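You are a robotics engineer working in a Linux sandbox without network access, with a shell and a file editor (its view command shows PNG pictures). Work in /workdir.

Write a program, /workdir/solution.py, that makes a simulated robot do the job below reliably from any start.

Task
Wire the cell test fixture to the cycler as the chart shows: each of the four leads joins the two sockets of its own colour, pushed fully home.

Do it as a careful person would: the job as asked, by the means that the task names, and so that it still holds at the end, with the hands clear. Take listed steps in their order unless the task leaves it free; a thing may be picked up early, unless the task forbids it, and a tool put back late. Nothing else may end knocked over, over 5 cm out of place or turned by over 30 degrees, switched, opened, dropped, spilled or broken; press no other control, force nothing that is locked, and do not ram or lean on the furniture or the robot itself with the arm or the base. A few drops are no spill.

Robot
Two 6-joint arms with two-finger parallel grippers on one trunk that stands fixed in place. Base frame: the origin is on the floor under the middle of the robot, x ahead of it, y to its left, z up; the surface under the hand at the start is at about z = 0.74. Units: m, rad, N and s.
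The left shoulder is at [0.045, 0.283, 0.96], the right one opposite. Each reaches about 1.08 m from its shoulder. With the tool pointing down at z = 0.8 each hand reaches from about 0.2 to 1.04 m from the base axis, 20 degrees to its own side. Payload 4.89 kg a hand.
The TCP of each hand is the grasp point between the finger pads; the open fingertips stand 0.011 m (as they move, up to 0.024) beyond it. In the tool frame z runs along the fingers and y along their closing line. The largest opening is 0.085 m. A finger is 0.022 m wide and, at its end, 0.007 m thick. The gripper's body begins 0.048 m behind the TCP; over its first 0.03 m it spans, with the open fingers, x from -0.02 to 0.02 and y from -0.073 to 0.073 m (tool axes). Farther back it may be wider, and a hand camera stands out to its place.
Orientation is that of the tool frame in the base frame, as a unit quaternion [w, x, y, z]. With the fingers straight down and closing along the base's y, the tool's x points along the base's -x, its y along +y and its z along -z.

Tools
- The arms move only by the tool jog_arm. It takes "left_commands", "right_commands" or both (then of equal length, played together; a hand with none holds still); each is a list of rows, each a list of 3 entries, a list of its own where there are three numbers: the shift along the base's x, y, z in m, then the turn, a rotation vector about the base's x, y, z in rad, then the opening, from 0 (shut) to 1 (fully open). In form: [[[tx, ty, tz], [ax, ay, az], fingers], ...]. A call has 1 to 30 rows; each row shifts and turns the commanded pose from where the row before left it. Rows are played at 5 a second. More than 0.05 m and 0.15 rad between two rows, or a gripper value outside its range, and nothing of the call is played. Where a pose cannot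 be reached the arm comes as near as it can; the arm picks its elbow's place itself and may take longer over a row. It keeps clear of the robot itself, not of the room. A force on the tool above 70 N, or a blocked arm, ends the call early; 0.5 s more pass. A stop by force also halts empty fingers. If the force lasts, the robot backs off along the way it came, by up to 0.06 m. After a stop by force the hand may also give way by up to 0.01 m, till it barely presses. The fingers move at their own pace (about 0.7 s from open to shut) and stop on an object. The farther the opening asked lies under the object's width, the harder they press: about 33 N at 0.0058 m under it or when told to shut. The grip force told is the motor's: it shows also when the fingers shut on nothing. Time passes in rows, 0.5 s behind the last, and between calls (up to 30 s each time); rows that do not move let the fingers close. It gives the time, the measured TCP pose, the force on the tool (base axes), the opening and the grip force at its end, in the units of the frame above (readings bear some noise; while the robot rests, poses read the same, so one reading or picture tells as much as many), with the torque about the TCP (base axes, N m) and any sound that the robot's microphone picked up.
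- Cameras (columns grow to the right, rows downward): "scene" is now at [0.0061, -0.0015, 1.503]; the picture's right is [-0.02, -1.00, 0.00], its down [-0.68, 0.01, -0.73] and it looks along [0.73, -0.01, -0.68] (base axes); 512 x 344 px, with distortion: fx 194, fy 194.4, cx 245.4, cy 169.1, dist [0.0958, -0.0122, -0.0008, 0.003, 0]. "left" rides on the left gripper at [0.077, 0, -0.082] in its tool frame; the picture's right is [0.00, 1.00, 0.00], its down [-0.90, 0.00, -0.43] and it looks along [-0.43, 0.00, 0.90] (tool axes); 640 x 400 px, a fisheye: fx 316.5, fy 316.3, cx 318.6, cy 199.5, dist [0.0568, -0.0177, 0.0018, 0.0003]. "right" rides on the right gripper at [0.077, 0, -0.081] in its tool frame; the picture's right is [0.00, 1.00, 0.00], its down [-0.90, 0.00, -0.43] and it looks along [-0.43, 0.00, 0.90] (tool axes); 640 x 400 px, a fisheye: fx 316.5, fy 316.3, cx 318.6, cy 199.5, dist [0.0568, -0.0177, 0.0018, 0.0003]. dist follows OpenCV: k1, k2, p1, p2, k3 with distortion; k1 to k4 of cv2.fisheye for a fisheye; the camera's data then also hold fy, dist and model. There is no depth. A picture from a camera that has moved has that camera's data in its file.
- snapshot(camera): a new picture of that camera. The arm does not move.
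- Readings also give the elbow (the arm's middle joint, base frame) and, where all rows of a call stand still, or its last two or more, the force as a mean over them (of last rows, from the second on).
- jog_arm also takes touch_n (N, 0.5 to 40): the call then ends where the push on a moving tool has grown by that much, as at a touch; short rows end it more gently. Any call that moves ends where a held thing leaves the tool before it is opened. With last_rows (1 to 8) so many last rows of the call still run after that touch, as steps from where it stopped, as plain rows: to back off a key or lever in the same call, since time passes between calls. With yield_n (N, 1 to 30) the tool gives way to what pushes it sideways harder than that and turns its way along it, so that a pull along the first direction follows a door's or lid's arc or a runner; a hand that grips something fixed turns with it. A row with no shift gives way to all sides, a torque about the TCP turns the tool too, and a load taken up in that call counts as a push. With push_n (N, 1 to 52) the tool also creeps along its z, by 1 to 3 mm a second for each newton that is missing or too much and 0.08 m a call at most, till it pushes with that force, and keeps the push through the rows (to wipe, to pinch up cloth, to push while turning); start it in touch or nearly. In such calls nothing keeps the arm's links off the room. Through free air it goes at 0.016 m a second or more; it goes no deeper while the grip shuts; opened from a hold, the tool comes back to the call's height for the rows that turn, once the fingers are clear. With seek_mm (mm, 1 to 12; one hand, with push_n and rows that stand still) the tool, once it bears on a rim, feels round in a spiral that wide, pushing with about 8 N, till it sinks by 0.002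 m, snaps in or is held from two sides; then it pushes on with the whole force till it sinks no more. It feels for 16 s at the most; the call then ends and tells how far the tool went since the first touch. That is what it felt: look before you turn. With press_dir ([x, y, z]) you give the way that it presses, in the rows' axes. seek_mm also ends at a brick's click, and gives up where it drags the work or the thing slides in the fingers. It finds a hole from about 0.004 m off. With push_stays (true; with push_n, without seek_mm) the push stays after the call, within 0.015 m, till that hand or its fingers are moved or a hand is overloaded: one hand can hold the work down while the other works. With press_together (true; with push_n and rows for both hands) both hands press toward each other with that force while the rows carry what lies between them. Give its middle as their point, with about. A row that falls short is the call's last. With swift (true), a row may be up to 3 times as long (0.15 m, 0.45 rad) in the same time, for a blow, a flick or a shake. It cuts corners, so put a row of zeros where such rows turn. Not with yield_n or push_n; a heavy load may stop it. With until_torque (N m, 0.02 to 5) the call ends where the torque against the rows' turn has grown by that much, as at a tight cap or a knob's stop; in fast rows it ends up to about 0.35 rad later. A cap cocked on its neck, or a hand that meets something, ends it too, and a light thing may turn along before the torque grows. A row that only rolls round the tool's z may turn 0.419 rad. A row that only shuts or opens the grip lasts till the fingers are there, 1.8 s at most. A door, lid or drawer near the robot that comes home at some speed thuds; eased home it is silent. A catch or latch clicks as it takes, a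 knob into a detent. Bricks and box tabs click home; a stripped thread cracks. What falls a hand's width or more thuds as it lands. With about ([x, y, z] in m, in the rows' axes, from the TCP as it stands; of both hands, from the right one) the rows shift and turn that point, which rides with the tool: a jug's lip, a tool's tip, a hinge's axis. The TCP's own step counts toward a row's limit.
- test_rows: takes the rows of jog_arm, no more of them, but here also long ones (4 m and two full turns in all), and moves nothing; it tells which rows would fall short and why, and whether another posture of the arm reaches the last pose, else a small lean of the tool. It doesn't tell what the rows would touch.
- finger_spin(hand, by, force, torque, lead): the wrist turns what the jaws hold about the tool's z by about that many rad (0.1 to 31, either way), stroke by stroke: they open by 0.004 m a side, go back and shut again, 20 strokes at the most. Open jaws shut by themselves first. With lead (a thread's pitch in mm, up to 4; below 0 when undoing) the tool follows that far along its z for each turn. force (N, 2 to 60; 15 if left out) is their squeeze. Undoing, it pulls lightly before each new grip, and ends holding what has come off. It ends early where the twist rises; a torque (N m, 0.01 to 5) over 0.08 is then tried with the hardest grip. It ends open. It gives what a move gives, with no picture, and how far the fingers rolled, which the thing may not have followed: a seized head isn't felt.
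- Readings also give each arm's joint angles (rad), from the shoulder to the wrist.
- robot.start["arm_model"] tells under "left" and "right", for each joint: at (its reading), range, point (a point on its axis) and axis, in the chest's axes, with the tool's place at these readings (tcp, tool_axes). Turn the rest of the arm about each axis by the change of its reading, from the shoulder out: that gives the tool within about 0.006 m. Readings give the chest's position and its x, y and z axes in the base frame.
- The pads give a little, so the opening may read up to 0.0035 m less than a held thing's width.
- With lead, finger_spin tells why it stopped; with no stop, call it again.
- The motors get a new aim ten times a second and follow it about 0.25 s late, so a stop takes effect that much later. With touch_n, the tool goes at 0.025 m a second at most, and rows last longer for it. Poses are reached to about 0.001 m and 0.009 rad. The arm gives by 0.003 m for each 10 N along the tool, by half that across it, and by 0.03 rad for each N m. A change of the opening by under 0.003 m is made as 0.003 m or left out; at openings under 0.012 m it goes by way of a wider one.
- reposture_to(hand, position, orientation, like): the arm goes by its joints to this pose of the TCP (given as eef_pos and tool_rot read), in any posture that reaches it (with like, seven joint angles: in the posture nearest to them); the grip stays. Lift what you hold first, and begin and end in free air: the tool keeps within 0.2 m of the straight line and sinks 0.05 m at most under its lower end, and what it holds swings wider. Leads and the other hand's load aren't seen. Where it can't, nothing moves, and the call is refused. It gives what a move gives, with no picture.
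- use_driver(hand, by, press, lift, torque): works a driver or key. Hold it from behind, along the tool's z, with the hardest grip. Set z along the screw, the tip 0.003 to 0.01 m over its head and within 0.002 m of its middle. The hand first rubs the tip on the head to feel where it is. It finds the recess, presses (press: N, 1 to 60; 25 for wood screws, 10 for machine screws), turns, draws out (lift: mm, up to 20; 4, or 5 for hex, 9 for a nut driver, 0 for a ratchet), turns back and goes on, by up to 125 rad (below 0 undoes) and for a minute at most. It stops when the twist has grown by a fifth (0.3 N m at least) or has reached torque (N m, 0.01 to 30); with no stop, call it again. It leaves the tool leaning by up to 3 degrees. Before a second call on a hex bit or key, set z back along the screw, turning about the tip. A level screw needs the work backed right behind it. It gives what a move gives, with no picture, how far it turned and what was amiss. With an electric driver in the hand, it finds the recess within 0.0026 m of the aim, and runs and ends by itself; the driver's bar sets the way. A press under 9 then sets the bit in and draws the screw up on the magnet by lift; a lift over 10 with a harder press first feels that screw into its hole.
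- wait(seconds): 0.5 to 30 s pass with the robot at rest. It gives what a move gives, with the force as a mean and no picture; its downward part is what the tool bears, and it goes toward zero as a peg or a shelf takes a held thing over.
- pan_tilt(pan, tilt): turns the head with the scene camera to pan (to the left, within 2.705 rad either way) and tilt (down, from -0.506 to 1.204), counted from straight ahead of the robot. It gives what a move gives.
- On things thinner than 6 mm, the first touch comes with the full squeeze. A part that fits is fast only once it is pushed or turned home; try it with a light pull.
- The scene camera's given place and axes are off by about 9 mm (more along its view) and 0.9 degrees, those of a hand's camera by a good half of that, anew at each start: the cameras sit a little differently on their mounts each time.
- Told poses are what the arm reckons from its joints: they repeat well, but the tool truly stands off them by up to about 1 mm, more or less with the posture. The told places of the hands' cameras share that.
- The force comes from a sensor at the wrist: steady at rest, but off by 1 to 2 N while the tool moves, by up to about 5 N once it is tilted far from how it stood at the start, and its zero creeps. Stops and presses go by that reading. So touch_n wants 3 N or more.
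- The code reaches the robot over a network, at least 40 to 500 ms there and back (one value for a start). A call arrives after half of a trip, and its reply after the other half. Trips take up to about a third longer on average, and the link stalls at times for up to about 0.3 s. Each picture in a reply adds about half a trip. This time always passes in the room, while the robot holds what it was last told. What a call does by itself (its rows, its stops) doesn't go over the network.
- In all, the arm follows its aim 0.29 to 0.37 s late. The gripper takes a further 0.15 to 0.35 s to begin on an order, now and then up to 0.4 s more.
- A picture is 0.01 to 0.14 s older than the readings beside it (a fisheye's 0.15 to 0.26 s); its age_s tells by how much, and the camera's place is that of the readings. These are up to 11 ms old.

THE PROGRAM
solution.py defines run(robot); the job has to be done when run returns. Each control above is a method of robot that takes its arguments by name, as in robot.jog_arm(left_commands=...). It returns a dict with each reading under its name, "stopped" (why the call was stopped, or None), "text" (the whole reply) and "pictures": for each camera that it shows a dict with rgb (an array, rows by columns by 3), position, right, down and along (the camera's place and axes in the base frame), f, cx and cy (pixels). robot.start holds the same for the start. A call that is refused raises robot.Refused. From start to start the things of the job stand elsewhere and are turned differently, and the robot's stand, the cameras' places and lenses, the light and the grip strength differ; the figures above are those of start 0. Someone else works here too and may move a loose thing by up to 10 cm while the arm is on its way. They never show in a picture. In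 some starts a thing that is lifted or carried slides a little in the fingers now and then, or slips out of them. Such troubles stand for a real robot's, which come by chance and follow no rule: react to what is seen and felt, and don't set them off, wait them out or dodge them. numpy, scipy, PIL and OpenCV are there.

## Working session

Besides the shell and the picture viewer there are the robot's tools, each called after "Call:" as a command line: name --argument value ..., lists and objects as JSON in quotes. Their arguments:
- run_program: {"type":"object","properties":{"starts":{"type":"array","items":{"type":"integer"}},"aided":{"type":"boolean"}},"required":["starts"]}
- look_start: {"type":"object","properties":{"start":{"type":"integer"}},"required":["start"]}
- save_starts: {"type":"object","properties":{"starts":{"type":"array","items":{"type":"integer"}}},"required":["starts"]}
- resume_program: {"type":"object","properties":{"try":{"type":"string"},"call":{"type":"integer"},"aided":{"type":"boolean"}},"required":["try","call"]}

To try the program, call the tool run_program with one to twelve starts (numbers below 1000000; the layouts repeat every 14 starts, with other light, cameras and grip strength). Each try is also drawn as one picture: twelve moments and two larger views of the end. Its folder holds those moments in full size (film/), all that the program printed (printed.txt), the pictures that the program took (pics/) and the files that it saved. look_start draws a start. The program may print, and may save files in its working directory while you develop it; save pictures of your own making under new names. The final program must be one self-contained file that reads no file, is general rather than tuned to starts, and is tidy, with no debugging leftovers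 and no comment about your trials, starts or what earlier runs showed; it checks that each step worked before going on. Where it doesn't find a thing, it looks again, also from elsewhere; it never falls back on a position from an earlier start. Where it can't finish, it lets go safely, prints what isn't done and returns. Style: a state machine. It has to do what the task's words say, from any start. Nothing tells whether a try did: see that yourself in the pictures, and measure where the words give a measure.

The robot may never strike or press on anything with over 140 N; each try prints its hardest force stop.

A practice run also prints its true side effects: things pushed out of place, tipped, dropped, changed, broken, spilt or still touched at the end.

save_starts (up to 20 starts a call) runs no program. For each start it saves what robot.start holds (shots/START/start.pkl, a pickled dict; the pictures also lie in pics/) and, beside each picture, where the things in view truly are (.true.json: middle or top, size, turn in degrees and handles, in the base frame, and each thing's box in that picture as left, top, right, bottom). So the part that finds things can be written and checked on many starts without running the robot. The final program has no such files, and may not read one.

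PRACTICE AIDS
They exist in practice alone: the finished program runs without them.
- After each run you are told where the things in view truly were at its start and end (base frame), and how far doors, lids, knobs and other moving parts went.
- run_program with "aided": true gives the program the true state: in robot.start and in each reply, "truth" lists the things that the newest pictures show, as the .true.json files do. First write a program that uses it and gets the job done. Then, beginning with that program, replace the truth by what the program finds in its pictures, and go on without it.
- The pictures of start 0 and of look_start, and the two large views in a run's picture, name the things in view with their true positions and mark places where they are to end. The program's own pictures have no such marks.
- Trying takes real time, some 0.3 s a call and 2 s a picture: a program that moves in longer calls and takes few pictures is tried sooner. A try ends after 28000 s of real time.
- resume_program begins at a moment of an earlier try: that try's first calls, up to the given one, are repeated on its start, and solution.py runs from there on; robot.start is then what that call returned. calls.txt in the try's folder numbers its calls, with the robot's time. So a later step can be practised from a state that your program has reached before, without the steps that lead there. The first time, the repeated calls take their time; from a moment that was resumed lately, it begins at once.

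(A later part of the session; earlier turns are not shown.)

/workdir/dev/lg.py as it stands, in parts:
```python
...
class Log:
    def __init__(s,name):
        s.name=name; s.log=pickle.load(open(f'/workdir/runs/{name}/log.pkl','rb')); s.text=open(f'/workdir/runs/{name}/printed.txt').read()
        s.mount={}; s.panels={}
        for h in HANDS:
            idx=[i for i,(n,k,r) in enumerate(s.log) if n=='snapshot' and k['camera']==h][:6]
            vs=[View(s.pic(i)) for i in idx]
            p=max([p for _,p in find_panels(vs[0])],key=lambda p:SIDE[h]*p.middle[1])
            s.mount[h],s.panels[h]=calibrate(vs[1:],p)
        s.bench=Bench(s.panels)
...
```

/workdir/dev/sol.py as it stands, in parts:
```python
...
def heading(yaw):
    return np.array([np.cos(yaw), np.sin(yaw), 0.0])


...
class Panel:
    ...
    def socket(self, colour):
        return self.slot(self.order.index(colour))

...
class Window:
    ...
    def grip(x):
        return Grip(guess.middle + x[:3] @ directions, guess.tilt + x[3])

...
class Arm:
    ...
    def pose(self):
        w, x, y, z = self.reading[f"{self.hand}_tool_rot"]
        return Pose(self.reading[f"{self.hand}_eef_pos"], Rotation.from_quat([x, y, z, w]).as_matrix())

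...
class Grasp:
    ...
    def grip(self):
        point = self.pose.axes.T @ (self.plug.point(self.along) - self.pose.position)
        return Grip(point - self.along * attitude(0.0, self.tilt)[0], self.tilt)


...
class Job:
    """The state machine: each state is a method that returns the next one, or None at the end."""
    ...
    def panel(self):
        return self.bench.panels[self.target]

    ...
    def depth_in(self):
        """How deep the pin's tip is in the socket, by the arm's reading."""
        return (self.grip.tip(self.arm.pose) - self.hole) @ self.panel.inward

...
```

Call:
run_program --starts '[141,144,145,146]'

```text
start 141: the program ran to its end; ended at 561 s after 243 calls; force stops 0; side effects: none; picture: runs/012_start141/film.png
truly, at the start (base frame, m): blue test lead middle [0.733, 0.239, 0.742]; blue banana plug middle [0.623, 0.098, 0.746], turned 149.0 degrees; blue banana plug middle [0.66, 0.076, 0.746], turned 149.0 degrees; red test lead middle [0.693, 0.345, 0.744]; red banana plug middle [0.763, 0.181, 0.747], turned -149.0 degrees; red banana plug middle [0.802, 0.203, 0.747], turned -151.0 degrees; yellow test lead middle [0.589, -0.209, 0.741]; yellow banana plug middle [0.607, -0.031, 0.746], turned -13.0 degrees; yellow banana plug middle [0.65, -0.04, 0.746], turned -13.0 degrees; black test lead middle [0.779, -0.24, 0.743]; black banana plug middle [0.711, -0.089, 0.746], turned 37.0 degrees; black banana plug middle [0.746, -0.063, 0.746], turned 37.0 degrees
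truly, at the end (base frame, m): blue test lead middle [0.679, 0.022, 0.76]; blue banana plug middle [0.832, -0.13, 0.786], turned -90.0 degrees; blue banana plug middle [0.832, 0.13, 0.786], turned -90.0 degrees; red test lead middle [0.671, 0.101, 0.756]; red banana plug middle [0.832, -0.03, 0.786], turned -90.0 degrees; red banana plug middle [0.832, 0.23, 0.786], turned -90.0 degrees; yellow test lead middle [0.689, 0.075, 0.76]; yellow banana plug middle [0.832, 0.28, 0.786], turned -90.0 degrees; yellow banana plug middle [0.832, -0.08, 0.786], turned -90.0 degrees; black test lead middle [0.695, 0.024, 0.761]; black banana plug middle [0.832, 0.18, 0.786], turned -90.0 degrees; black banana plug middle [0.832, -0.18, 0.786], turned -90.0 degrees
': 9} [0.6021, -0.0541, 0.7723] [2.0, -0.9, -0.3] 0.0127 
  [take #217] grip [-6.7  0.  25.5] tilt 11.0 gap 12.7
    #218 517s l {'touch_n': 9} [0.7778, 0.28, 0.8092] [-0.5, -0.5, 0.7] 0.0127 
  [carry #218] 
  [aim #219] grip [-7.2 -0.2 25.2] tilt 11.2 gap 12.7 hole [0.  0.  0.6]
    #220 520s l {'touch_n': 9} [0.7979, 0.2804, 0.8099] [-0.9, -0.1, 0.2] 0.0127 
    #221 522s l {'touch_n': 10} [0.8094, 0.2802, 0.8099] [-5.7, -1.1, -0.1] 0.0127 
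  [enter #221] depth 6.5
    #222 524s l {'push_n': 22, 'press_dir': '', 'about': ''} [0.8167, 0.2802, 0.8102] [-15.9, -1.3, 2.2] [0.03, 0.18, 0.02] tilt 10.6 0.0127 
    #223 526s l {'push_n': 30, 'press_dir': '', 'about': ''} [0.8211, 0.2804, 0.8101] [-28.0, 1.4, 4.3] [0.02, 0.22, -0.02] tilt 10.2 0.0127 
    #224 528s l {'push_n': 30, 'press_dir': '', 'about': ''} [0.8212, 0.2805, 0.8099] [-30.1, 1.7, 4.6] [-0.01, 0.43, -0.02] tilt 10.2 0.0127 
  [push #226] depth 22.4
  [check #227] yellow left out -0.9
  [choose #227] yellow left->left at [634.4 -20.4] yaw 45 sc 0.95 | along -8 twist 0 tilt 11 lean 0 cost 3.0 clut 1 land 40 retreat 35
  [inspect #228] 
  [check #229] blue left out -0.3
  [choose #229] yellow left->left at [634.4 -20.4] yaw 45 sc 0.95 | along -8 twist 0 tilt 11 lean 0 cost 3.0 clut 1 land 40 retreat 35
  [inspect #230] 
  [check #231] black left out -0.6
  [choose #231] yellow left->left at [634.4 -20.4] yaw 45 sc 0.95 | along -8 twist 0 tilt 11 lean 0 cost 3.0 clut 1 land 40 retreat 35
  [inspect #232] 
  [check #233] red left out -0.5
  [choose #233] yellow left->left at [634.4 -20.4] yaw 45 sc 0.95 | along -8 twist 0 tilt 11 lean 0 cost 3.0 clut 1 land 40 retreat 35
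  [inspect #235] 
  [check #236] black right out -0.6
  [choose #236] yellow right->right at [634.4 -20.4] yaw 45 sc 0.95 | along -8 twist 0 tilt 11 lean 0 cost 3.0 clut 1 land 40 retreat 35
  [inspect #237] 
  [check #238] blue right out -0.4
  [choose #238] yellow right->right at [634.4 -20.4] yaw 45 sc 0.95 | along -8 twist 0 tilt 11 lean 0 cost 3.0 clut 1 land 40 retreat 35
  [inspect #239] 
  [check #240] yellow right out 0.9
  [choose #240] yellow right->right at [634.4 -20.4] yaw 45 sc 0.95 | along -8 twist 0 tilt 11 lean 0 cost 3.0 clut 1 land 40 retreat 35
  [inspect #241] 
  [check #242] red right out -0.4
  [choose #242] yellow right->right at [634.4 -20.4] yaw 45 sc 0.95 | along -8 twist 0 tilt 11 lean 0 cost 3.0 clut 1 land 40 retreat 35
  [inspect #242] 
All four leads are plugged in and pushed home.
  [finish #243]

start 144: the program ran to its end; ended at 555 s after 233 calls; force stops 0; side effects: none; picture: runs/012_start144/film.png
truly, at the start (base frame, m): blue test lead middle [0.7, 0.153, 0.742]; blue banana plug middle [0.626, -0.013, 0.746], turned 163.0 degrees; blue banana plug middle [0.672, -0.018, 0.746], turned 175.0 degrees; red test lead middle [0.762, 0.201, 0.744]; red banana plug middle [0.714, 0.031, 0.746], turned 165.0 degrees; red banana plug middle [0.756, 0.022, 0.746], turned 173.0 degrees; yellow test lead middle [0.61, -0.324, 0.742]; yellow banana plug middle [0.604, -0.145, 0.746], turned -5.0 degrees; yellow banana plug middle [0.648, -0.149, 0.746], turned -5.0 degrees; black test lead middle [0.801, -0.413, 0.743]; black banana plug middle [0.763, -0.256, 0.746], turned 31.0 degrees; black banana plug middle [0.801, -0.234, 0.746], turned 31.0 degrees
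truly, at the end (base frame, m): blue test lead middle [0.676, -0.081, 0.756]; blue banana plug middle [0.832, -0.23, 0.786], turned -90.0 degrees; blue banana plug middle [0.832, 0.03, 0.786], turned -90.0 degrees; red test lead middle [0.67, -0.002, 0.757]; red banana plug middle [0.832, -0.13, 0.786], turned -90.0 degrees; red banana plug middle [0.832, 0.13, 0.786], turned -90.0 degrees; yellow test lead middle [0.686, -0.015, 0.759]; yellow banana plug middle [0.832, 0.18, 0.786], turned -90.0 degrees; yellow banana plug middle [0.832, -0.18, 0.786], turned -90.0 degrees; black test lead middle [0.732, -0.083, 0.761]; black banana plug middle [0.832, -0.28, 0.786], turned -90.0 degrees; black banana plug middle [0.832, 0.08, 0.786], turned -90.0 degrees
': 9} [0.5979, -0.1906, 0.7681] [0.9, -0.2, 0.7] 0.0132 
  [take #207] grip [-7.5  0.  21.5] tilt 11.0 gap 13.2
    #208 510s l {'touch_n': 9} [0.7792, 0.1801, 0.8059] [1.1, 0.1, 1.3] 0.0129 
  [carry #208] 
  [aim #209] grip [-7.8 -0.  21.3] tilt 10.9 gap 12.9 hole [-0.   0.2  0.2]
    #210 512s l {'touch_n': 9} [0.7985, 0.1793, 0.8052] [0.9, 0.3, 1.1] 0.0129 
    #211 515s l {'touch_n': 10} [0.8096, 0.1794, 0.8057] [-4.0, 1.2, 1.6] 0.0129 
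  [enter #211] depth 5.9
    #212 517s l {'push_n': 22, 'press_dir': '', 'about': ''} [0.8168, 0.1797, 0.8058] [-16.2, 2.0, 2.7] [-0.03, 0.29, 0.07] tilt 10.6 0.0129 
    #213 519s l {'push_n': 30, 'press_dir': '', 'about': ''} [0.8218, 0.1793, 0.8061] [-25.0, 3.6, 5.0] [0.07, 0.3, 0.12] tilt 10.3 0.0129 
    #214 521s l {'push_n': 30, 'press_dir': '', 'about': ''} [0.8217, 0.1793, 0.8058] [-32.5, 5.2, 8.0] [0.08, 0.6, 0.07] tilt 10.8 0.0129 
  [push #216] depth 22.9
  [check #217] yellow left out -0.4
  [choose #217] yellow left->left at [ 603.9 -144.4] yaw 83 sc 1.03 | along -8 twist 0 tilt 11 lean 0 cost 0.0 clut 0 land 0 retreat 35
  [inspect #218] 
  [check #219] blue left out -0.6
  [choose #219] yellow left->left at [ 603.9 -144.4] yaw 83 sc 1.03 | along -8 twist 0 tilt 11 lean 0 cost 0.0 clut 0 land 0 retreat 35
  [inspect #220] 
  [check #221] black left out -1.1
  [choose #221] yellow left->left at [ 603.9 -144.4] yaw 83 sc 1.03 | along -8 twist 0 tilt 11 lean 0 cost 0.0 clut 0 land 0 retreat 35
  [inspect #222] 
  [check #223] red left out -0.7
  [choose #223] yellow left->left at [ 603.9 -144.4] yaw 83 sc 1.03 | along -8 twist 0 tilt 11 lean 0 cost 0.0 clut 0 land 0 retreat 35
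  [inspect #225] 
  [check #226] black right out -0.3
  [choose #226] yellow right->right at [ 603.9 -144.4] yaw 83 sc 1.03 | along -8 twist 0 tilt 11 lean 0 cost 0.0 clut 0 land 0 retreat 35
  [inspect #227] 
  [check #228] blue right out 0.2
  [choose #228] yellow right->right at [ 603.9 -144.4] yaw 83 sc 1.03 | along -8 twist 0 tilt 11 lean 0 cost 0.0 clut 0 land 0 retreat 35
  [inspect #229] 
  [check #230] yellow right out 0.2
  [choose #230] yellow right->right at [ 603.9 -144.4] yaw 83 sc 1.03 | along -8 twist 0 tilt 11 lean 0 cost 0.0 clut 0 land 0 retreat 35
  [inspect #231] 
  [check #232] red right out -0.2
  [choose #232] yellow right->right at [ 603.9 -144.4] yaw 83 sc 1.03 | along -8 twist 0 tilt 11 lean 0 cost 0.0 clut 0 land 0 retreat 35
  [inspect #232] 
All four leads are plugged in and pushed home.
  [finish #233]

start 145: the program ran to its end; ended at 634 s after 245 calls; force stops 0; side effects: none; picture: runs/012_start145/film.png
truly, at the start (base frame, m): blue test lead middle [0.649, 0.204, 0.742]; blue banana plug middle [0.651, 0.026, 0.746], turned -172.0 degrees; blue banana plug middle [0.695, 0.032, 0.746], turned -172.0 degrees; red test lead middle [0.794, 0.173, 0.743]; red banana plug middle [0.808, -0.005, 0.746], turned -168.0 degrees; red banana plug middle [0.851, 0.004, 0.746], turned -168.0 degrees; yellow test lead middle [0.695, -0.262, 0.742]; yellow banana plug middle [0.667, -0.084, 0.746], turned -1.0 degrees; yellow banana plug middle [0.711, -0.086, 0.746], turned -3.0 degrees; black test lead middle [0.699, -0.264, 0.744]; black banana plug middle [0.768, -0.098, 0.746], turned -26.0 degrees; black banana plug middle [0.802, -0.122, 0.746], turned -23.0 degrees
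truly, at the end (base frame, m): blue test lead middle [0.72, -0.089, 0.757]; blue banana plug middle [0.882, 0.03, 0.786], turned -90.0 degrees; red test lead middle [0.799, 0.025, 0.768]; red banana plug middle [0.882, 0.13, 0.786], turned -90.0 degrees; red banana plug middle [0.882, -0.13, 0.786], turned -90.0 degrees; yellow test lead middle [0.745, -0.03, 0.759]; yellow banana plug middle [0.882, 0.18, 0.786], turned -90.0 degrees; black test lead middle [0.737, -0.09, 0.756]; black banana plug middle [0.882, 0.08, 0.786], turned -90.0 degrees; black banana plug middle [0.882, -0.28, 0.786], turned -90.0 degrees
221 571s r {'touch_n': 10} [0.8581, -0.23, 0.8033] [-0.8, 0.6, -1.4] 0.0129 row 9 (right hand): touch
    #222 586s r {'push_n': 12, 'seek_mm': 4, 'press_dir': ''} [0.8636, -0.2289, 0.8057] [-0.7, -1.2, -1.2] [-0.07, 0.16, -0.08] tilt 7.3 0.0132 row 3 (right hand): it sank and bears again, or is held from two sides
  [enter #222] depth 8.9
    #223 588s r {'push_n': 22, 'press_dir': '', 'about': ''} [0.8641, -0.2293, 0.8051] [-21.3, -3.3, 5.2] [-0.17, 0.76, -0.24] tilt 8.9 0.0132 
    #224 590s r {'push_n': 30, 'press_dir': '', 'about': ''} [0.8687, -0.2293, 0.8055] [-22.9, -3.7, 4.0] [-0.14, 0.5, -0.17] tilt 7.9 0.0132 
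    #225 592s r {'push_n': 30, 'press_dir': '', 'about': ''} [0.871, -0.2294, 0.8054] [-26.5, -4.0, 5.7] [-0.17, 0.62, -0.14] tilt 7.7 0.0132 
    #226 595s r {'push_n': 30, 'press_dir': '', 'about': ''} [0.8711, -0.2295, 0.8055] [-29.3, -4.3, 5.9] [-0.18, 0.64, -0.11] tilt 7.5 0.0129 
  [push #228] depth 22.3
  [check #229] blue right out 0.3
  [choose #229] blue right->right at [658.3  -5. ] yaw -58 sc 1.14 | along -8 twist 0 tilt 11 lean 0 cost 0.0 clut 0 land 0 retreat 35
  [inspect #230] 
  [check #231] black right out -0.2
  [choose #231] blue right->right at [658.3  -5. ] yaw -58 sc 1.14 | along -8 twist 0 tilt 11 lean 0 cost 0.0 clut 0 land 0 retreat 35
  [inspect #232] 
  [check #233] yellow right out -0.1
  [choose #233] blue right->right at [658.3  -5. ] yaw -58 sc 1.14 | along -8 twist 0 tilt 11 lean 0 cost 0.0 clut 0 land 0 retreat 35
  [inspect #234] 
  [check #235] red right out -0.3
  [choose #235] blue right->right at [658.3  -5. ] yaw -58 sc 1.14 | along -8 twist 0 tilt 11 lean 0 cost 0.0 clut 0 land 0 retreat 35
  [inspect #237] 
  [check #238] blue left out -0.7
  [choose #238] blue left->left at [658.3  -5. ] yaw -58 sc 1.14 | along -8 twist 0 tilt 11 lean 0 cost 0.0 clut 0 land 0 retreat 35
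  [inspect #239] 
  [check #240] black left out -0.4
  [choose #240] blue left->left at [658.3  -5. ] yaw -58 sc 1.14 | along -8 twist 0 tilt 11 lean 0 cost 0.0 clut 0 land 0 retreat 35
  [inspect #241] 
  [check #242] red left out -0.3
  [choose #242] blue left->left at [658.3  -5. ] yaw -58 sc 1.14 | along -8 twist 0 tilt 11 lean 0 cost 0.0 clut 0 land 0 retreat 35
  [inspect #243] 
  [check #244] yellow left out -0.8
  [choose #244] blue left->left at [658.3  -5. ] yaw -58 sc 1.14 | along -8 twist 0 tilt 11 lean 0 cost 0.0 clut 0 land 0 retreat 35
  [inspect #244] 
All four leads are plugged in and pushed home.
  [finish #245]

start 146: the program ran to its end; ended at 561 s after 244 calls; force stops 0; side effects: none; picture: runs/012_start146/film.png
truly, at the start (base frame, m): blue test lead middle [0.68, 0.385, 0.742]; blue banana plug middle [0.618, 0.217, 0.746], turned 167.0 degrees; blue banana plug middle [0.661, 0.207, 0.746], turned 167.0 degrees; red test lead middle [0.797, 0.361, 0.743]; red banana plug middle [0.747, 0.19, 0.746], turned 169.0 degrees; red banana plug middle [0.79, 0.182, 0.746], turned 169.0 degrees; yellow test lead middle [0.626, -0.051, 0.742]; yellow banana plug middle [0.669, 0.122, 0.746], turned -21.0 degrees; yellow banana plug middle [0.71, 0.106, 0.746], turned -21.0 degrees; black test lead middle [0.759, -0.19, 0.743]; black banana plug middle [0.697, -0.023, 0.746], turned 13.0 degrees; black banana plug middle [0.74, -0.013, 0.746], turned 13.0 degrees
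truly, at the end (base frame, m): blue test lead middle [0.671, 0.06, 0.757]; blue banana plug middle [0.832, -0.08, 0.786], turned -90.0 degrees; blue banana plug middle [0.832, 0.18, 0.786], turned -90.0 degrees; red test lead middle [0.717, 0.105, 0.766]; red banana plug middle [0.832, 0.28, 0.786], turned -90.0 degrees; red banana plug middle [0.832, 0.02, 0.786], turned -90.0 degrees; yellow test lead middle [0.772, 0.109, 0.768]; yellow banana plug middle [0.832, -0.03, 0.786], turned 165.0 degrees; yellow banana plug middle [0.832, 0.33, 0.786], turned -90.0 degrees; black test lead middle [0.687, 0.05, 0.757]; black banana plug middle [0.832, 0.23, 0.786], turned -90.0 degrees; black banana plug middle [0.832, -0.13, 0.786], turned -90.0 degrees
4} [0.6192, 0.2254, 0.7653] [-0.3, 1.3, 1.6] 0.0276 row 9 (right hand): touch
  [take #218] grip [-7.5  0.  21.8] tilt 11.0 gap 12.7
    #219 520s r {'touch_n': 9} [0.7798, -0.0816, 0.8051] [0.4, 1.3, 0.1] 0.0131 
  [carry #219] 
  [aim #220] grip [-7.1 -1.  22.1] tilt 11.3 gap 13.1 hole [0.  0.4 0.2]
    #221 522s r {'touch_n': 9} [0.7994, -0.0805, 0.806] [-0.9, 1.2, 0.4] 0.0127 
    #222 525s r {'touch_n': 10} [0.8108, -0.0802, 0.8053] [-4.5, 3.4, 1.1] 0.0127 
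  [enter #222] depth 6.2
    #223 527s r {'push_n': 22, 'press_dir': '', 'about': ''} [0.8184, -0.0799, 0.8056] [-14.8, 1.0, 2.3] [-0.22, 0.13, -0.04] tilt 10.8 0.0127 
    #224 528s r {'push_n': 30, 'press_dir': '', 'about': ''} [0.823, -0.0802, 0.8059] [-29.1, -0.4, 3.7] [-0.16, 0.02, 0.0] tilt 10.4 0.0127 
    #225 530s r {'push_n': 30, 'press_dir': '', 'about': ''} [0.8224, -0.0801, 0.8052] [-31.1, -1.1, 6.5] [-0.21, 0.44, -0.06] tilt 11.5 0.0127 
  [push #227] depth 22.1
  [check #228] blue right out -0.7
  [choose #228] blue right->right at [618.3 214. ] yaw -97 sc 1.11 | along -8 twist 0 tilt 11 lean 0 cost 0.0 clut 0 land 0 retreat 0
  [inspect #229] 
  [check #230] black right out -1.5
  [choose #230] blue right->right at [618.3 214. ] yaw -97 sc 1.11 | along -8 twist 0 tilt 11 lean 0 cost 0.0 clut 0 land 0 retreat 0
  [inspect #231] 
  [check #232] yellow right out -0.2
  [choose #232] blue right->right at [618.3 214. ] yaw -97 sc 1.11 | along -8 twist 0 tilt 11 lean 0 cost 0.0 clut 0 land 0 retreat 0
  [inspect #233] 
  [check #234] red right out -0.6
  [choose #234] blue right->right at [618.3 214. ] yaw -97 sc 1.11 | along -8 twist 0 tilt 11 lean 0 cost 0.0 clut 0 land 0 retreat 0
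  [inspect #236] 
  [check #237] blue left out -0.8
  [choose #237] blue left->left at [618.3 214. ] yaw -97 sc 1.11 | along -8 twist 0 tilt 11 lean 0 cost 0.0 clut 0 land 0 retreat 0
  [inspect #238] 
  [check #239] black left out -0.8
  [choose #239] blue left->left at [618.3 214. ] yaw -97 sc 1.11 | along -8 twist 0 tilt 11 lean 0 cost 0.0 clut 0 land 0 retreat 0
  [inspect #240] 
  [check #241] red left out -1.4
  [choose #241] blue left->left at [618.3 214. ] yaw -97 sc 1.11 | along -8 twist 0 tilt 11 lean 0 cost 0.0 clut 0 land 0 retreat 0
  [inspect #242] 
  [check #243] yellow left out -1.1
  [choose #243] blue left->left at [618.3 214. ] yaw -97 sc 1.11 | along -8 twist 0 tilt 11 lean 0 cost 0.0 clut 0 land 0 retreat 0
  [inspect #243] 
All four leads are plugged in and pushed home.
  [finish #244]
```

```bash
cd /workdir
for s in 141 144 145 146; do echo == $s; grep -v '^  ' runs/012_start$s/printed.txt; grep -c 'relay #' runs/012_start$s/printed.txt; grep -E 'seek_mm' runs/012_start$s/printed.txt | cut -c1-200; grep -E '\[aim' runs/012_start$s/printed.txt | cut -c1-100; done
```

```text
== 141
black plug: it stands 4.5 mm out on the right
yellow plug: the carry ended early
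All four leads are plugged in and pushed home.
1
    #63 132s r {'push_n': 12, 'seek_mm': 4, 'press_dir': ''} [0.8089, -0.0297, 0.8128] [-2.8, -0.2, 0.1] [0.0, -0.11, 0.02] tilt 15.6 0.0127 row 3 (right hand): it sank and bears again, or is held fro
    #85 187s r {'push_n': 12, 'seek_mm': 4, 'press_dir': ''} [0.815, -0.1803, 0.8055] [2.2, 0.6, -0.1] [0.01, -0.13, 0.05] tilt 8.4 0.0127 row 3 (right hand): it sank and bears again, or is held from 
  [aim #38] grip [-6.2 -0.1 25.1] tilt 17.9 gap 12.7 hole [0. 0. 0.]
  [aim #59] grip [-7.9  1.1 28.3] tilt 19.5 gap 13.3 hole [ 0.  -0.2 -0.2]
  [aim #81] grip [-5.1  0.8 23.1] tilt 9.3 gap 13.3 hole [ 0.  -0.4  0. ]
  [aim #112] grip [-7.2 -0.3 22.4] tilt 9.6 gap 13.3 hole [0.  0.  0.2]
  [aim #132] grip [-6.  -0.2 26. ] tilt 11.1 gap 13.3 hole [0.  0.  0.2]
  [aim #153] grip [-6.7  1.4 22.1] tilt 9.9 gap 13.3 hole [ 0.  -0.2  0. ]
  [aim #198] grip [-6.5  1.6 22.2] tilt 11.1 gap 12.7 hole [ 0.  -0.2  0. ]
  [aim #219] grip [-7.2 -0.2 25.2] tilt 11.2 gap 12.7 hole [0.  0.  0.6]
== 144
All four leads are plugged in and pushed home.
2
  [aim #38] grip [-7.2  0.3 21.8] tilt 11.2 gap 13.2 hole [-0.   0.4  0.4]
  [aim #58] grip [-6.3  0.9 22.5] tilt 10.3 gap 13.2 hole [0. 0. 0.]
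  [aim #78] grip [-6.3  0.7 21. ] tilt 5.6 gap 13.2 hole [ 0.   0.  -0.2]
  [aim #125] grip [-8.5  0.  19.5] tilt 8.9 gap 13.2 hole [-0.   0.2  0.4]
  [aim #145] grip [-7.2  0.2 21.9] tilt 11.1 gap 13.2 hole [-0.   0.2  0.2]
  [aim #166] grip [-6.9  1.  22.1] tilt 10.4 gap 13.2 hole [ 0.   0.  -0.2]
  [aim #186] grip [-6.1  0.4 22.7] tilt 10.1 gap 13.2 hole [-0.  -0.2  0. ]
  [aim #209] grip [-7.8 -0.  21.3] tilt 10.9 gap 12.9 hole [-0.   0.2  0.2]
== 145
red plug: the pin missed the hole
black plug: it stands 1.9 mm out on the left
All four leads are plugged in and pushed home.
1
    #75 186s r {'push_n': 12, 'seek_mm': 5, 'press_dir': ''} [0.8597, -0.1303, 0.8089] [-1.9, 0.7, -0.5] [-0.12, 0.03, -0.03] tilt 5.2 0.0129 row 3 (right hand): it sank and bears again, or is held fr
    #157 391s r {'push_n': 12, 'seek_mm': 5, 'press_dir': ''} [0.8638, -0.1802, 0.8082] [-1.4, 0.0, -0.1] [0.01, 0.0, -0.01] tilt 5.6 0.0129 row 3 (right hand): it sank and bears again, or is held fro
    #222 586s r {'push_n': 12, 'seek_mm': 4, 'press_dir': ''} [0.8636, -0.2289, 0.8057] [-0.7, -1.2, -1.2] [-0.07, 0.16, -0.08] tilt 7.3 0.0132 row 3 (right hand): it sank and bears again, or is held 
  [aim #38] grip [-6.8 -0.1 22.8] tilt 10.3 gap 13.2 hole [0.  0.  0.4]
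  [aim #71] grip [-5.1  0.7 19. ] tilt 5.1 gap 13.2 hole [-0.   0.2 -0.2]
  [aim #72] grip [-5.2  1.4 19. ] tilt 5.6 gap 13.2 hole [-0.   0.2 -0.2]
  [aim #78] grip [-6.9  1.6 20.4] tilt 15.2 gap 12.9 hole [-0.   0.2 -0.4]
  [aim #79] grip [-6.9  1.6 20.4] tilt 15.2 gap 12.9 hole [-0.   0.2 -0.4]
  [aim #100] grip [-6.8  1.8 22.3] tilt 11.9 gap 13.2 hole [-0.   0.2  0. ]
  [aim #120] grip [-7.4 -0.1 22.2] tilt 8.9 gap 12.9 hole [-0.   0.2  0.2]
  [aim #152] grip [-3.9  0.7 21.5] tilt 4.9 gap 13.2 hole [-0.   0.4 -0.2]
  [aim #153] grip [-4.7  1.9 21.1] tilt 6.2 gap 13.2 hole [-0.   0.2 -0.2]
  [aim #177] grip [-6.  -0.3 26. ] tilt 10.2 gap 13.2 hole [0.  0.  0.2]
  [aim #197] grip [-7.3 -0.  22.5] tilt 10.4 gap 13.2 hole [-0.   0.2  0.4]
  [aim #218] grip [-7.6  1.5 21.6] tilt 10.3 gap 12.9 hole [0. 0. 0.]
== 146
yellow plug: the pin missed the hole
yellow plug: it has slid too far in the fingers
All four leads are plugged in and pushed home.
2
    #156 352s l {'push_n': 12, 'seek_mm': 4, 'press_dir': ''} [0.8187, 0.3304, 0.8118] [-1.6, -1.1, -1.3] [0.01, -0.13, 0.0] tilt 8.0 0.0127 row 3 (left hand): it sank and bears again, or is held from
    #181 421s r {'push_n': 12, 'seek_mm': 5, 'press_dir': ''} [0.785, -0.0289, 0.7886] [-6.5, -1.4, 0.8] [-0.12, 0.12, -0.11] tilt 13.1 0.0131 
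  [aim #38] grip [-7.   0.1 21.5] tilt 9.8 gap 13.1 hole [ 0.  -0.4  0.4]
  [aim #71] grip [-7.1 -0.9 20.6] tilt 6.6 gap 12.7 hole [0.  0.2 0. ]
  [aim #90] grip [-8.9 -1.1 21. ] tilt 13.1 gap 13.1 hole [ 0.   0.2 -0.2]
  [aim #113] grip [-7.8  0.  21.3] tilt 10.3 gap 13.1 hole [ 0.  -0.2  0.6]
  [aim #133] grip [-7.4  0.1 21.7] tilt 10.3 gap 13.1 hole [ 0.  -0.4  0.4]
  [aim #152] grip [-5.7  0.  26.5] tilt 10.3 gap 13.1 hole [ 0.  -0.2  0.6]
  [aim #176] grip [-11.5   0.1  11.2] tilt 13.6 gap 12.7 hole [0.  0.4 0. ]
  [aim #177] grip [-11.5   0.1  11.2] tilt 13.6 gap 12.7 hole [0.  0.  0.2]
  [aim #184] grip [-8.3  0.1 14.4] tilt 27.1 gap 13.1 hole [0.  0.2 0. ]
  [aim #185] grip [-5.6  0.3 16.7] tilt 37.5 gap 13.1 hole [0.  0.6 0.2]
  [aim #199] grip [-7.9 -0.7 21.4] tilt 10.7 gap 12.7 hole [ 0.   0.4 -0.2]
  [aim #220] grip [-7.1 -1.  22.1] tilt 11.3 gap 13.1 hole [0.  0.4 0.2]
```

```bash
cd /workdir; cat > dev/p9_dev.py <<'EOF'


# ---- dev layer
import pickle, time, traceback, builtins
_T=open('trace.txt','w')
def _p(*a): builtins.print(*a,file=_T,flush=True)
_N=[0]
def print(*a): builtins.print('#%d'%_N[0],*a); _p(*a)
class _Rec:
    def __init__(s,r): s._r=r; s.start=r.start; s.Refused=r.Refused; s.log=[('start',{},dict(r.start))]
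    def __getattr__(s,n):
        f=getattr(s._r,n)
        def g(**k):
            r=f(**k); q=dict(r)
            q['pictures']={c:{**p,'rgb':cv2.imencode('.png',p['rgb'])[1].tobytes()} for c,p in r['pictures'].items()}
            s.log.append((n,k,q)); _N[0]=len(s.log)-1
            if n=='jog_arm':
                h='left' if 'left_commands' in k else 'right'
                o={a:(round(b,1) if not isinstance(b,list) else '') for a,b in k.items() if 'commands' not in a}
                extra=[l[:150] for l in r['text'].split('\n') if l.split(':')[0] not in r and not l.startswith('stopped')]
                if o or r['stopped'] or extra: _p('    #%d %.0fs'%(len(s.log)-1,r['clock']),h[0],' '.join('%s=%s'%(a[:5],b) for a,b in o.items() if b!=''),r[h+'_eef_pos'],r[h+'_force'],*([r[h+'_torque'],'tilt %.1f'%np.degrees(np.arcsin(Rotation.from_quat(np.roll(r[h+'_tool_rot'],-1)).as_matrix()[0,2]))] if 'push_n' in k else []),r[h+'_finger_gap'],(r['stopped'] or '').replace('the force on the tool changed by as much as was asked','touch').split(';')[0][11:90],*extra)
            return r
        return g
def run(robot):
    rec=_Rec(robot); job=Job(rec); state=job.survey; np.set_printoptions(suppress=True,precision=1); count=collections.Counter()
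    try:
        while state:
            n=state.__name__; state=state(); info=''; count[n]+=1
            if n=='survey' and job.bench: info=[(p.middle*1000,round(np.degrees(p.yaw),2)) for p in job.bench.panels.values()]
            if n in('choose','approach') and job.grasp and state.__name__!='inspect':
                g=job.grasp; info='%s %s->%s at %s yaw %.0f sc %.2f | along %.0f twist %.0f tilt %.0f lean %.0f cost %.1f clut %d land %.0f retreat %.0f'%(g.plug.colour,job.arm.hand,job.target,g.plug.middle[:2]*1000,np.degrees(g.plug.yaw),g.plug.score,g.along*1000,*np.degrees([g.twist,g.tilt,g.lean]),g.cost,g.cluttered,1000*(g.landing.position-g.pose.position)@heading(g.plug.yaw),1000*g.retreat)
            if n in('take','aim') and job.grip: info='grip %s tilt %.1f gap %.1f'%(job.grip.middle*1000,np.degrees(job.grip.tilt),job.arm.gap*1000)
            if n=='aim' and getattr(job,'hole',None) is not None: info+=' hole %s'%((job.hole-job.panel.socket(job.colour))*1000)
            if n in('enter','push'): info='depth %.1f'%(1000*job.depth_in()) if job.unloaded else ''
            if n=='check': info='%s %s out %s'%(job.colour,job.target,job.out and round(1000*job.out,1))
            _p('  [%s #%d]'%(n,len(rec.log)-1),info)
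    except Exception: print(traceback.format_exc())
    finally:
        pickle.dump(rec.log,open('log.pkl','wb'))
        builtins.print({k:count[k] for k in ('take','relay','aim','withdraw','reseat')},'seeks',sum('seek_mm' in k for _,k,_ in rec.log))
EOF
python3 - <<'EOF'
s=open('dev/lg.py').read()
s=s.replace("s.text=open(f'/workdir/runs/{name}/printed.txt').read()","import os; s.text=open(f'/workdir/runs/{name}/trace.txt' if os.path.exists(f'/workdir/runs/{name}/trace.txt') else f'/workdir/runs/{name}/printed.txt').read()")
open('dev/lg.py','w').write(s)
EOF
cat dev/t9.py; sed -n '/choose #5[0-9]/,/check #9[0-9]/p' runs/012_start145/printed.txt | cut -c1-190 | head -50
```

```text
from lg import *
import sol
L=Log(sys.argv[1]); ims=[]; show=[int(a) for a in sys.argv[2:]]
fo=sol.fit_outline; rec=[]
def spy(*a): r=fo(*a); rec.append((a[3],r)); return r
sol.fit_outline=spy
for i,col,tg,g in L.snaps('aim'):
    v=L.view(i); tool,gap=L.tool(i); hid=lookalikes(v,col,L.panels[tg],tool,gap); rec.clear(); f=fit_grip(v,col,tool,g,hid)
    t=[x for x in L.log[i][2].get('truth',[]) if x['name']==col+' banana plug' and abs(x['centre'][1]-tool.position[1])<.02 and x['centre'][2]>.77]
    S=[1e3,1e3,1e3,57.3]; P=(f or g).plug_pose(tool)
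    print(i,col,tg,'coarse',rec[0][0]*S,'free',rec[0][1] is not None and rec[0][1]*S,*(['None'] if f is None else ['fit-nom',(P.position-g.plug_pose(tool).position)*1000,'pitch %.1f'%np.degrees(np.arcsin(P.axes[2,0]))]),*(['fit-truth',(P.position-t[0]['centre'])*1000,t[0]['tilt']-90] if t else []))
    if i in show:
        u=int(v.project(tool.place(g.middle))[0])
        ims.append(zoom(v,(u-35,170,u+35,335),4,[(hull(v.project(P.place(Q))),(255,255,255)) for Q in (BODY,RELIEF,PIN)],[(plug_edges(v,col,P,hid),(0,255,255))],str(i)))
if ims: sheet(ims,min(6,len(ims)))
```

```bash
cd /workdir; awk '/#6[6-9]|#7[0-9]|#8[0-9]|#15[0-9]|#16[0-2]/' runs/012_start145/printed.txt | sed "s/'press_dir': '', 'about': ''//" | cut -c1-170; cd dev; python3 t9.py 012_start145 71 72 78 152 153 218
```

```text
    #66 155s r {'touch_n': 4} [0.8017, 0.006, 0.7643] [0.1, -0.1, 3.2] 0.0281 
  [take #68] grip [-7.6 -0.  21.1] tilt 11.0 gap 12.9
    #69 169s r {'touch_n': 9} [0.8294, -0.1291, 0.8026] [0.6, 0.4, 0.1] 0.0132 
  [carry #69] 
    #71 172s r {'touch_n': 9} [0.8331, -0.1278, 0.8023] [0.6, 0.7, -0.4] 0.0132 
  [aim #71] grip [-5.1  0.7 19. ] tilt 5.1 gap 13.2 hole [-0.   0.2 -0.2]
  [aim #72] grip [-5.2  1.4 19. ] tilt 5.6 gap 13.2 hole [-0.   0.2 -0.2]
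    #73 175s r {'touch_n': 9} [0.8526, -0.1295, 0.8026] [0.3, 0.8, -0.2] 0.0132 
    #74 177s r {'touch_n': 10} [0.8546, -0.1292, 0.8015] [-0.4, 0.2, -0.2] 0.0129 row 6 (right hand): touch
    #75 186s r {'push_n': 12, 'seek_mm': 5, 'press_dir': ''} [0.8597, -0.1303, 0.8089] [-1.9, 0.7, -0.5] [-0.12, 0.03, -0.03] tilt 5.2 0.0129 row 3 (right hand): it sank 
  [enter #75] depth 1.7
  [withdraw #76] 
    #78 191s r {'touch_n': 9} [0.8273, -0.1298, 0.8019] [0.9, 0.9, -0.5] 0.0129 
  [aim #78] grip [-6.9  1.6 20.4] tilt 15.2 gap 12.9 hole [-0.   0.2 -0.4]
  [aim #79] grip [-6.9  1.6 20.4] tilt 15.2 gap 12.9 hole [-0.   0.2 -0.4]
    #80 194s r {'touch_n': 9} [0.8483, -0.13, 0.8017] [0.2, 0.8, -0.3] 0.0129 
    #81 196s r {'touch_n': 9} [0.8482, -0.1289, 0.8014] [1.1, 0.6, -0.6] 0.0129 
    #82 199s r {'touch_n': 10} [0.858, -0.1294, 0.8018] [3.4, 1.4, -0.2] 0.0129 row 9 (right hand): touch
  [enter #82] depth 5.1
    #83 201s r {'push_n': 22, } [0.8619, -0.1295, 0.8026] [-17.1, -3.4, 4.1] [-0.2, 0.62, -0.25] tilt 14.1 0.0132 
    #84 203s r {'push_n': 30, } [0.8688, -0.1295, 0.8031] [-19.2, -4.0, 4.2] [-0.21, 0.46, -0.23] tilt 13.0 0.0132 
    #85 205s r {'push_n': 30, } [0.8693, -0.1295, 0.8035] [-29.1, -5.4, 6.3] [-0.21, 0.56, -0.2] tilt 12.6 0.0132 
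  [push #87] depth 21.5
  [check #88] red right out 0.0
    #150 375s r {'touch_n': 9} [0.8285, -0.178, 0.8044] [0.6, 0.4, -0.2] 0.0132 
  [carry #150] 
    #152 378s r {'touch_n': 9} [0.8341, -0.1784, 0.8043] [0.8, -0.2, -0.2] 0.0132 
  [aim #152] grip [-3.9  0.7 21.5] tilt 4.9 gap 13.2 hole [-0.   0.4 -0.2]
  [aim #153] grip [-4.7  1.9 21.1] tilt 6.2 gap 13.2 hole [-0.   0.2 -0.2]
    #154 381s r {'touch_n': 9} [0.8526, -0.1799, 0.8048] [-0.1, 0.2, -1.0] 0.0132 
    #155 383s r {'touch_n': 9} [0.8539, -0.1799, 0.8049] [-0.3, 0.3, -1.2] 0.0129 
    #156 385s r {'touch_n': 10} [0.8578, -0.1797, 0.8049] [-0.5, -0.1, -1.2] 0.0129 row 7 (right hand): touch
    #157 391s r {'push_n': 12, 'seek_mm': 5, 'press_dir': ''} [0.8638, -0.1802, 0.8082] [-1.4, 0.0, -0.1] [0.01, 0.0, -0.01] tilt 5.6 0.0129 row 3 (right hand): it sank a
  [enter #157] depth 5.5
    #158 393s r {'push_n': 22, } [0.8682, -0.18, 0.8064] [-12.8, -0.8, -0.9] [-0.09, -0.04, -0.05] tilt 5.6 0.0129 
    #159 395s r {'push_n': 30, } [0.8743, -0.1797, 0.8055] [-15.9, -0.4, -0.7] [-0.15, 0.3, -0.07] tilt 6.4 0.0129 
    #160 397s r {'push_n': 30, } [0.8753, -0.1797, 0.8054] [-28.4, -1.2, 2.2] [-0.23, 0.43, -0.12] tilt 5.8 0.0129 
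    #161 399s r {'push_n': 30, } [0.8757, -0.1796, 0.8051] [-28.7, -1.6, 2.4] [-0.18, 0.44, -0.11] tilt 5.8 0.0129 
38 red left coarse [ 0.8  0.  -6.   0. ] free [ 0.5 -0.  -1.4 -0.3] fit-nom [-0.5 -0.1 -0.4] pitch 0.9
70 red right coarse [ 0.  0.  0. -9.] free [ 0.7  0.7 -3.3 -5.7] fit-nom [-2.9  0.7  1.6] pitch 5.9
72 red right coarse [  0.8   0.    0.  -12. ] free [ 0.8  0.7 -3.1 -8.5] fit-nom [-2.7  0.7  1.7] pitch 2.9
77 red right coarse [ 0.8  0.   0.  -9. ] free [ 1.   0.9 -2.6 -3.4] fit-nom [-0.1  1.5 -0.2] pitch -7.2
79 red right coarse [  1.5   0.    0.  -18. ] free [ 1.4  0.7 -3.2 -6.9] fit-nom [-3.4  0.7  0.8] pitch 11.2
100 black right coarse [1.5 0.  0.  0. ] free [1.  1.8 1.1 0.3] fit-nom [-0.6  1.8 -0.8] pitch -0.7
120 black left coarse [ 0.  0.  0. -3.] free [-0.4 -0.  -1.6 -2.4] fit-nom [-0.  -0.1  0.3] pitch 2.0
151 yellow right coarse [  2.3   0.    0.  -18. ] free [ 2.7  0.7 -2.4 -6.2] fit-nom [-3.6  0.7 -0.4] pitch 6.3
153 yellow right coarse [  2.3   0.    0.  -24. ] free [  2.7   0.4  -3.4 -10.7] fit-nom [-4.3  0.4  0.8] pitch 4.5
177 yellow left coarse [  0.8   0.  -12.    3. ] free [ 0.8 -0.3 -2.4 -0.2] fit-nom [-0.7 -0.3 -0.6] pitch 0.8
197 blue left coarse [ 0.  0.  0. -3.] free [-0.   0.  -0.7 -0.8] fit-nom [-0.1 -0.   0. ] pitch 1.0
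218 blue right coarse [  0.8   0.    0.  -18. ] free [ 0.3  1.  -3.7 -3.5] fit-nom [0.1 1.5 0.2] pitch 0.5
```

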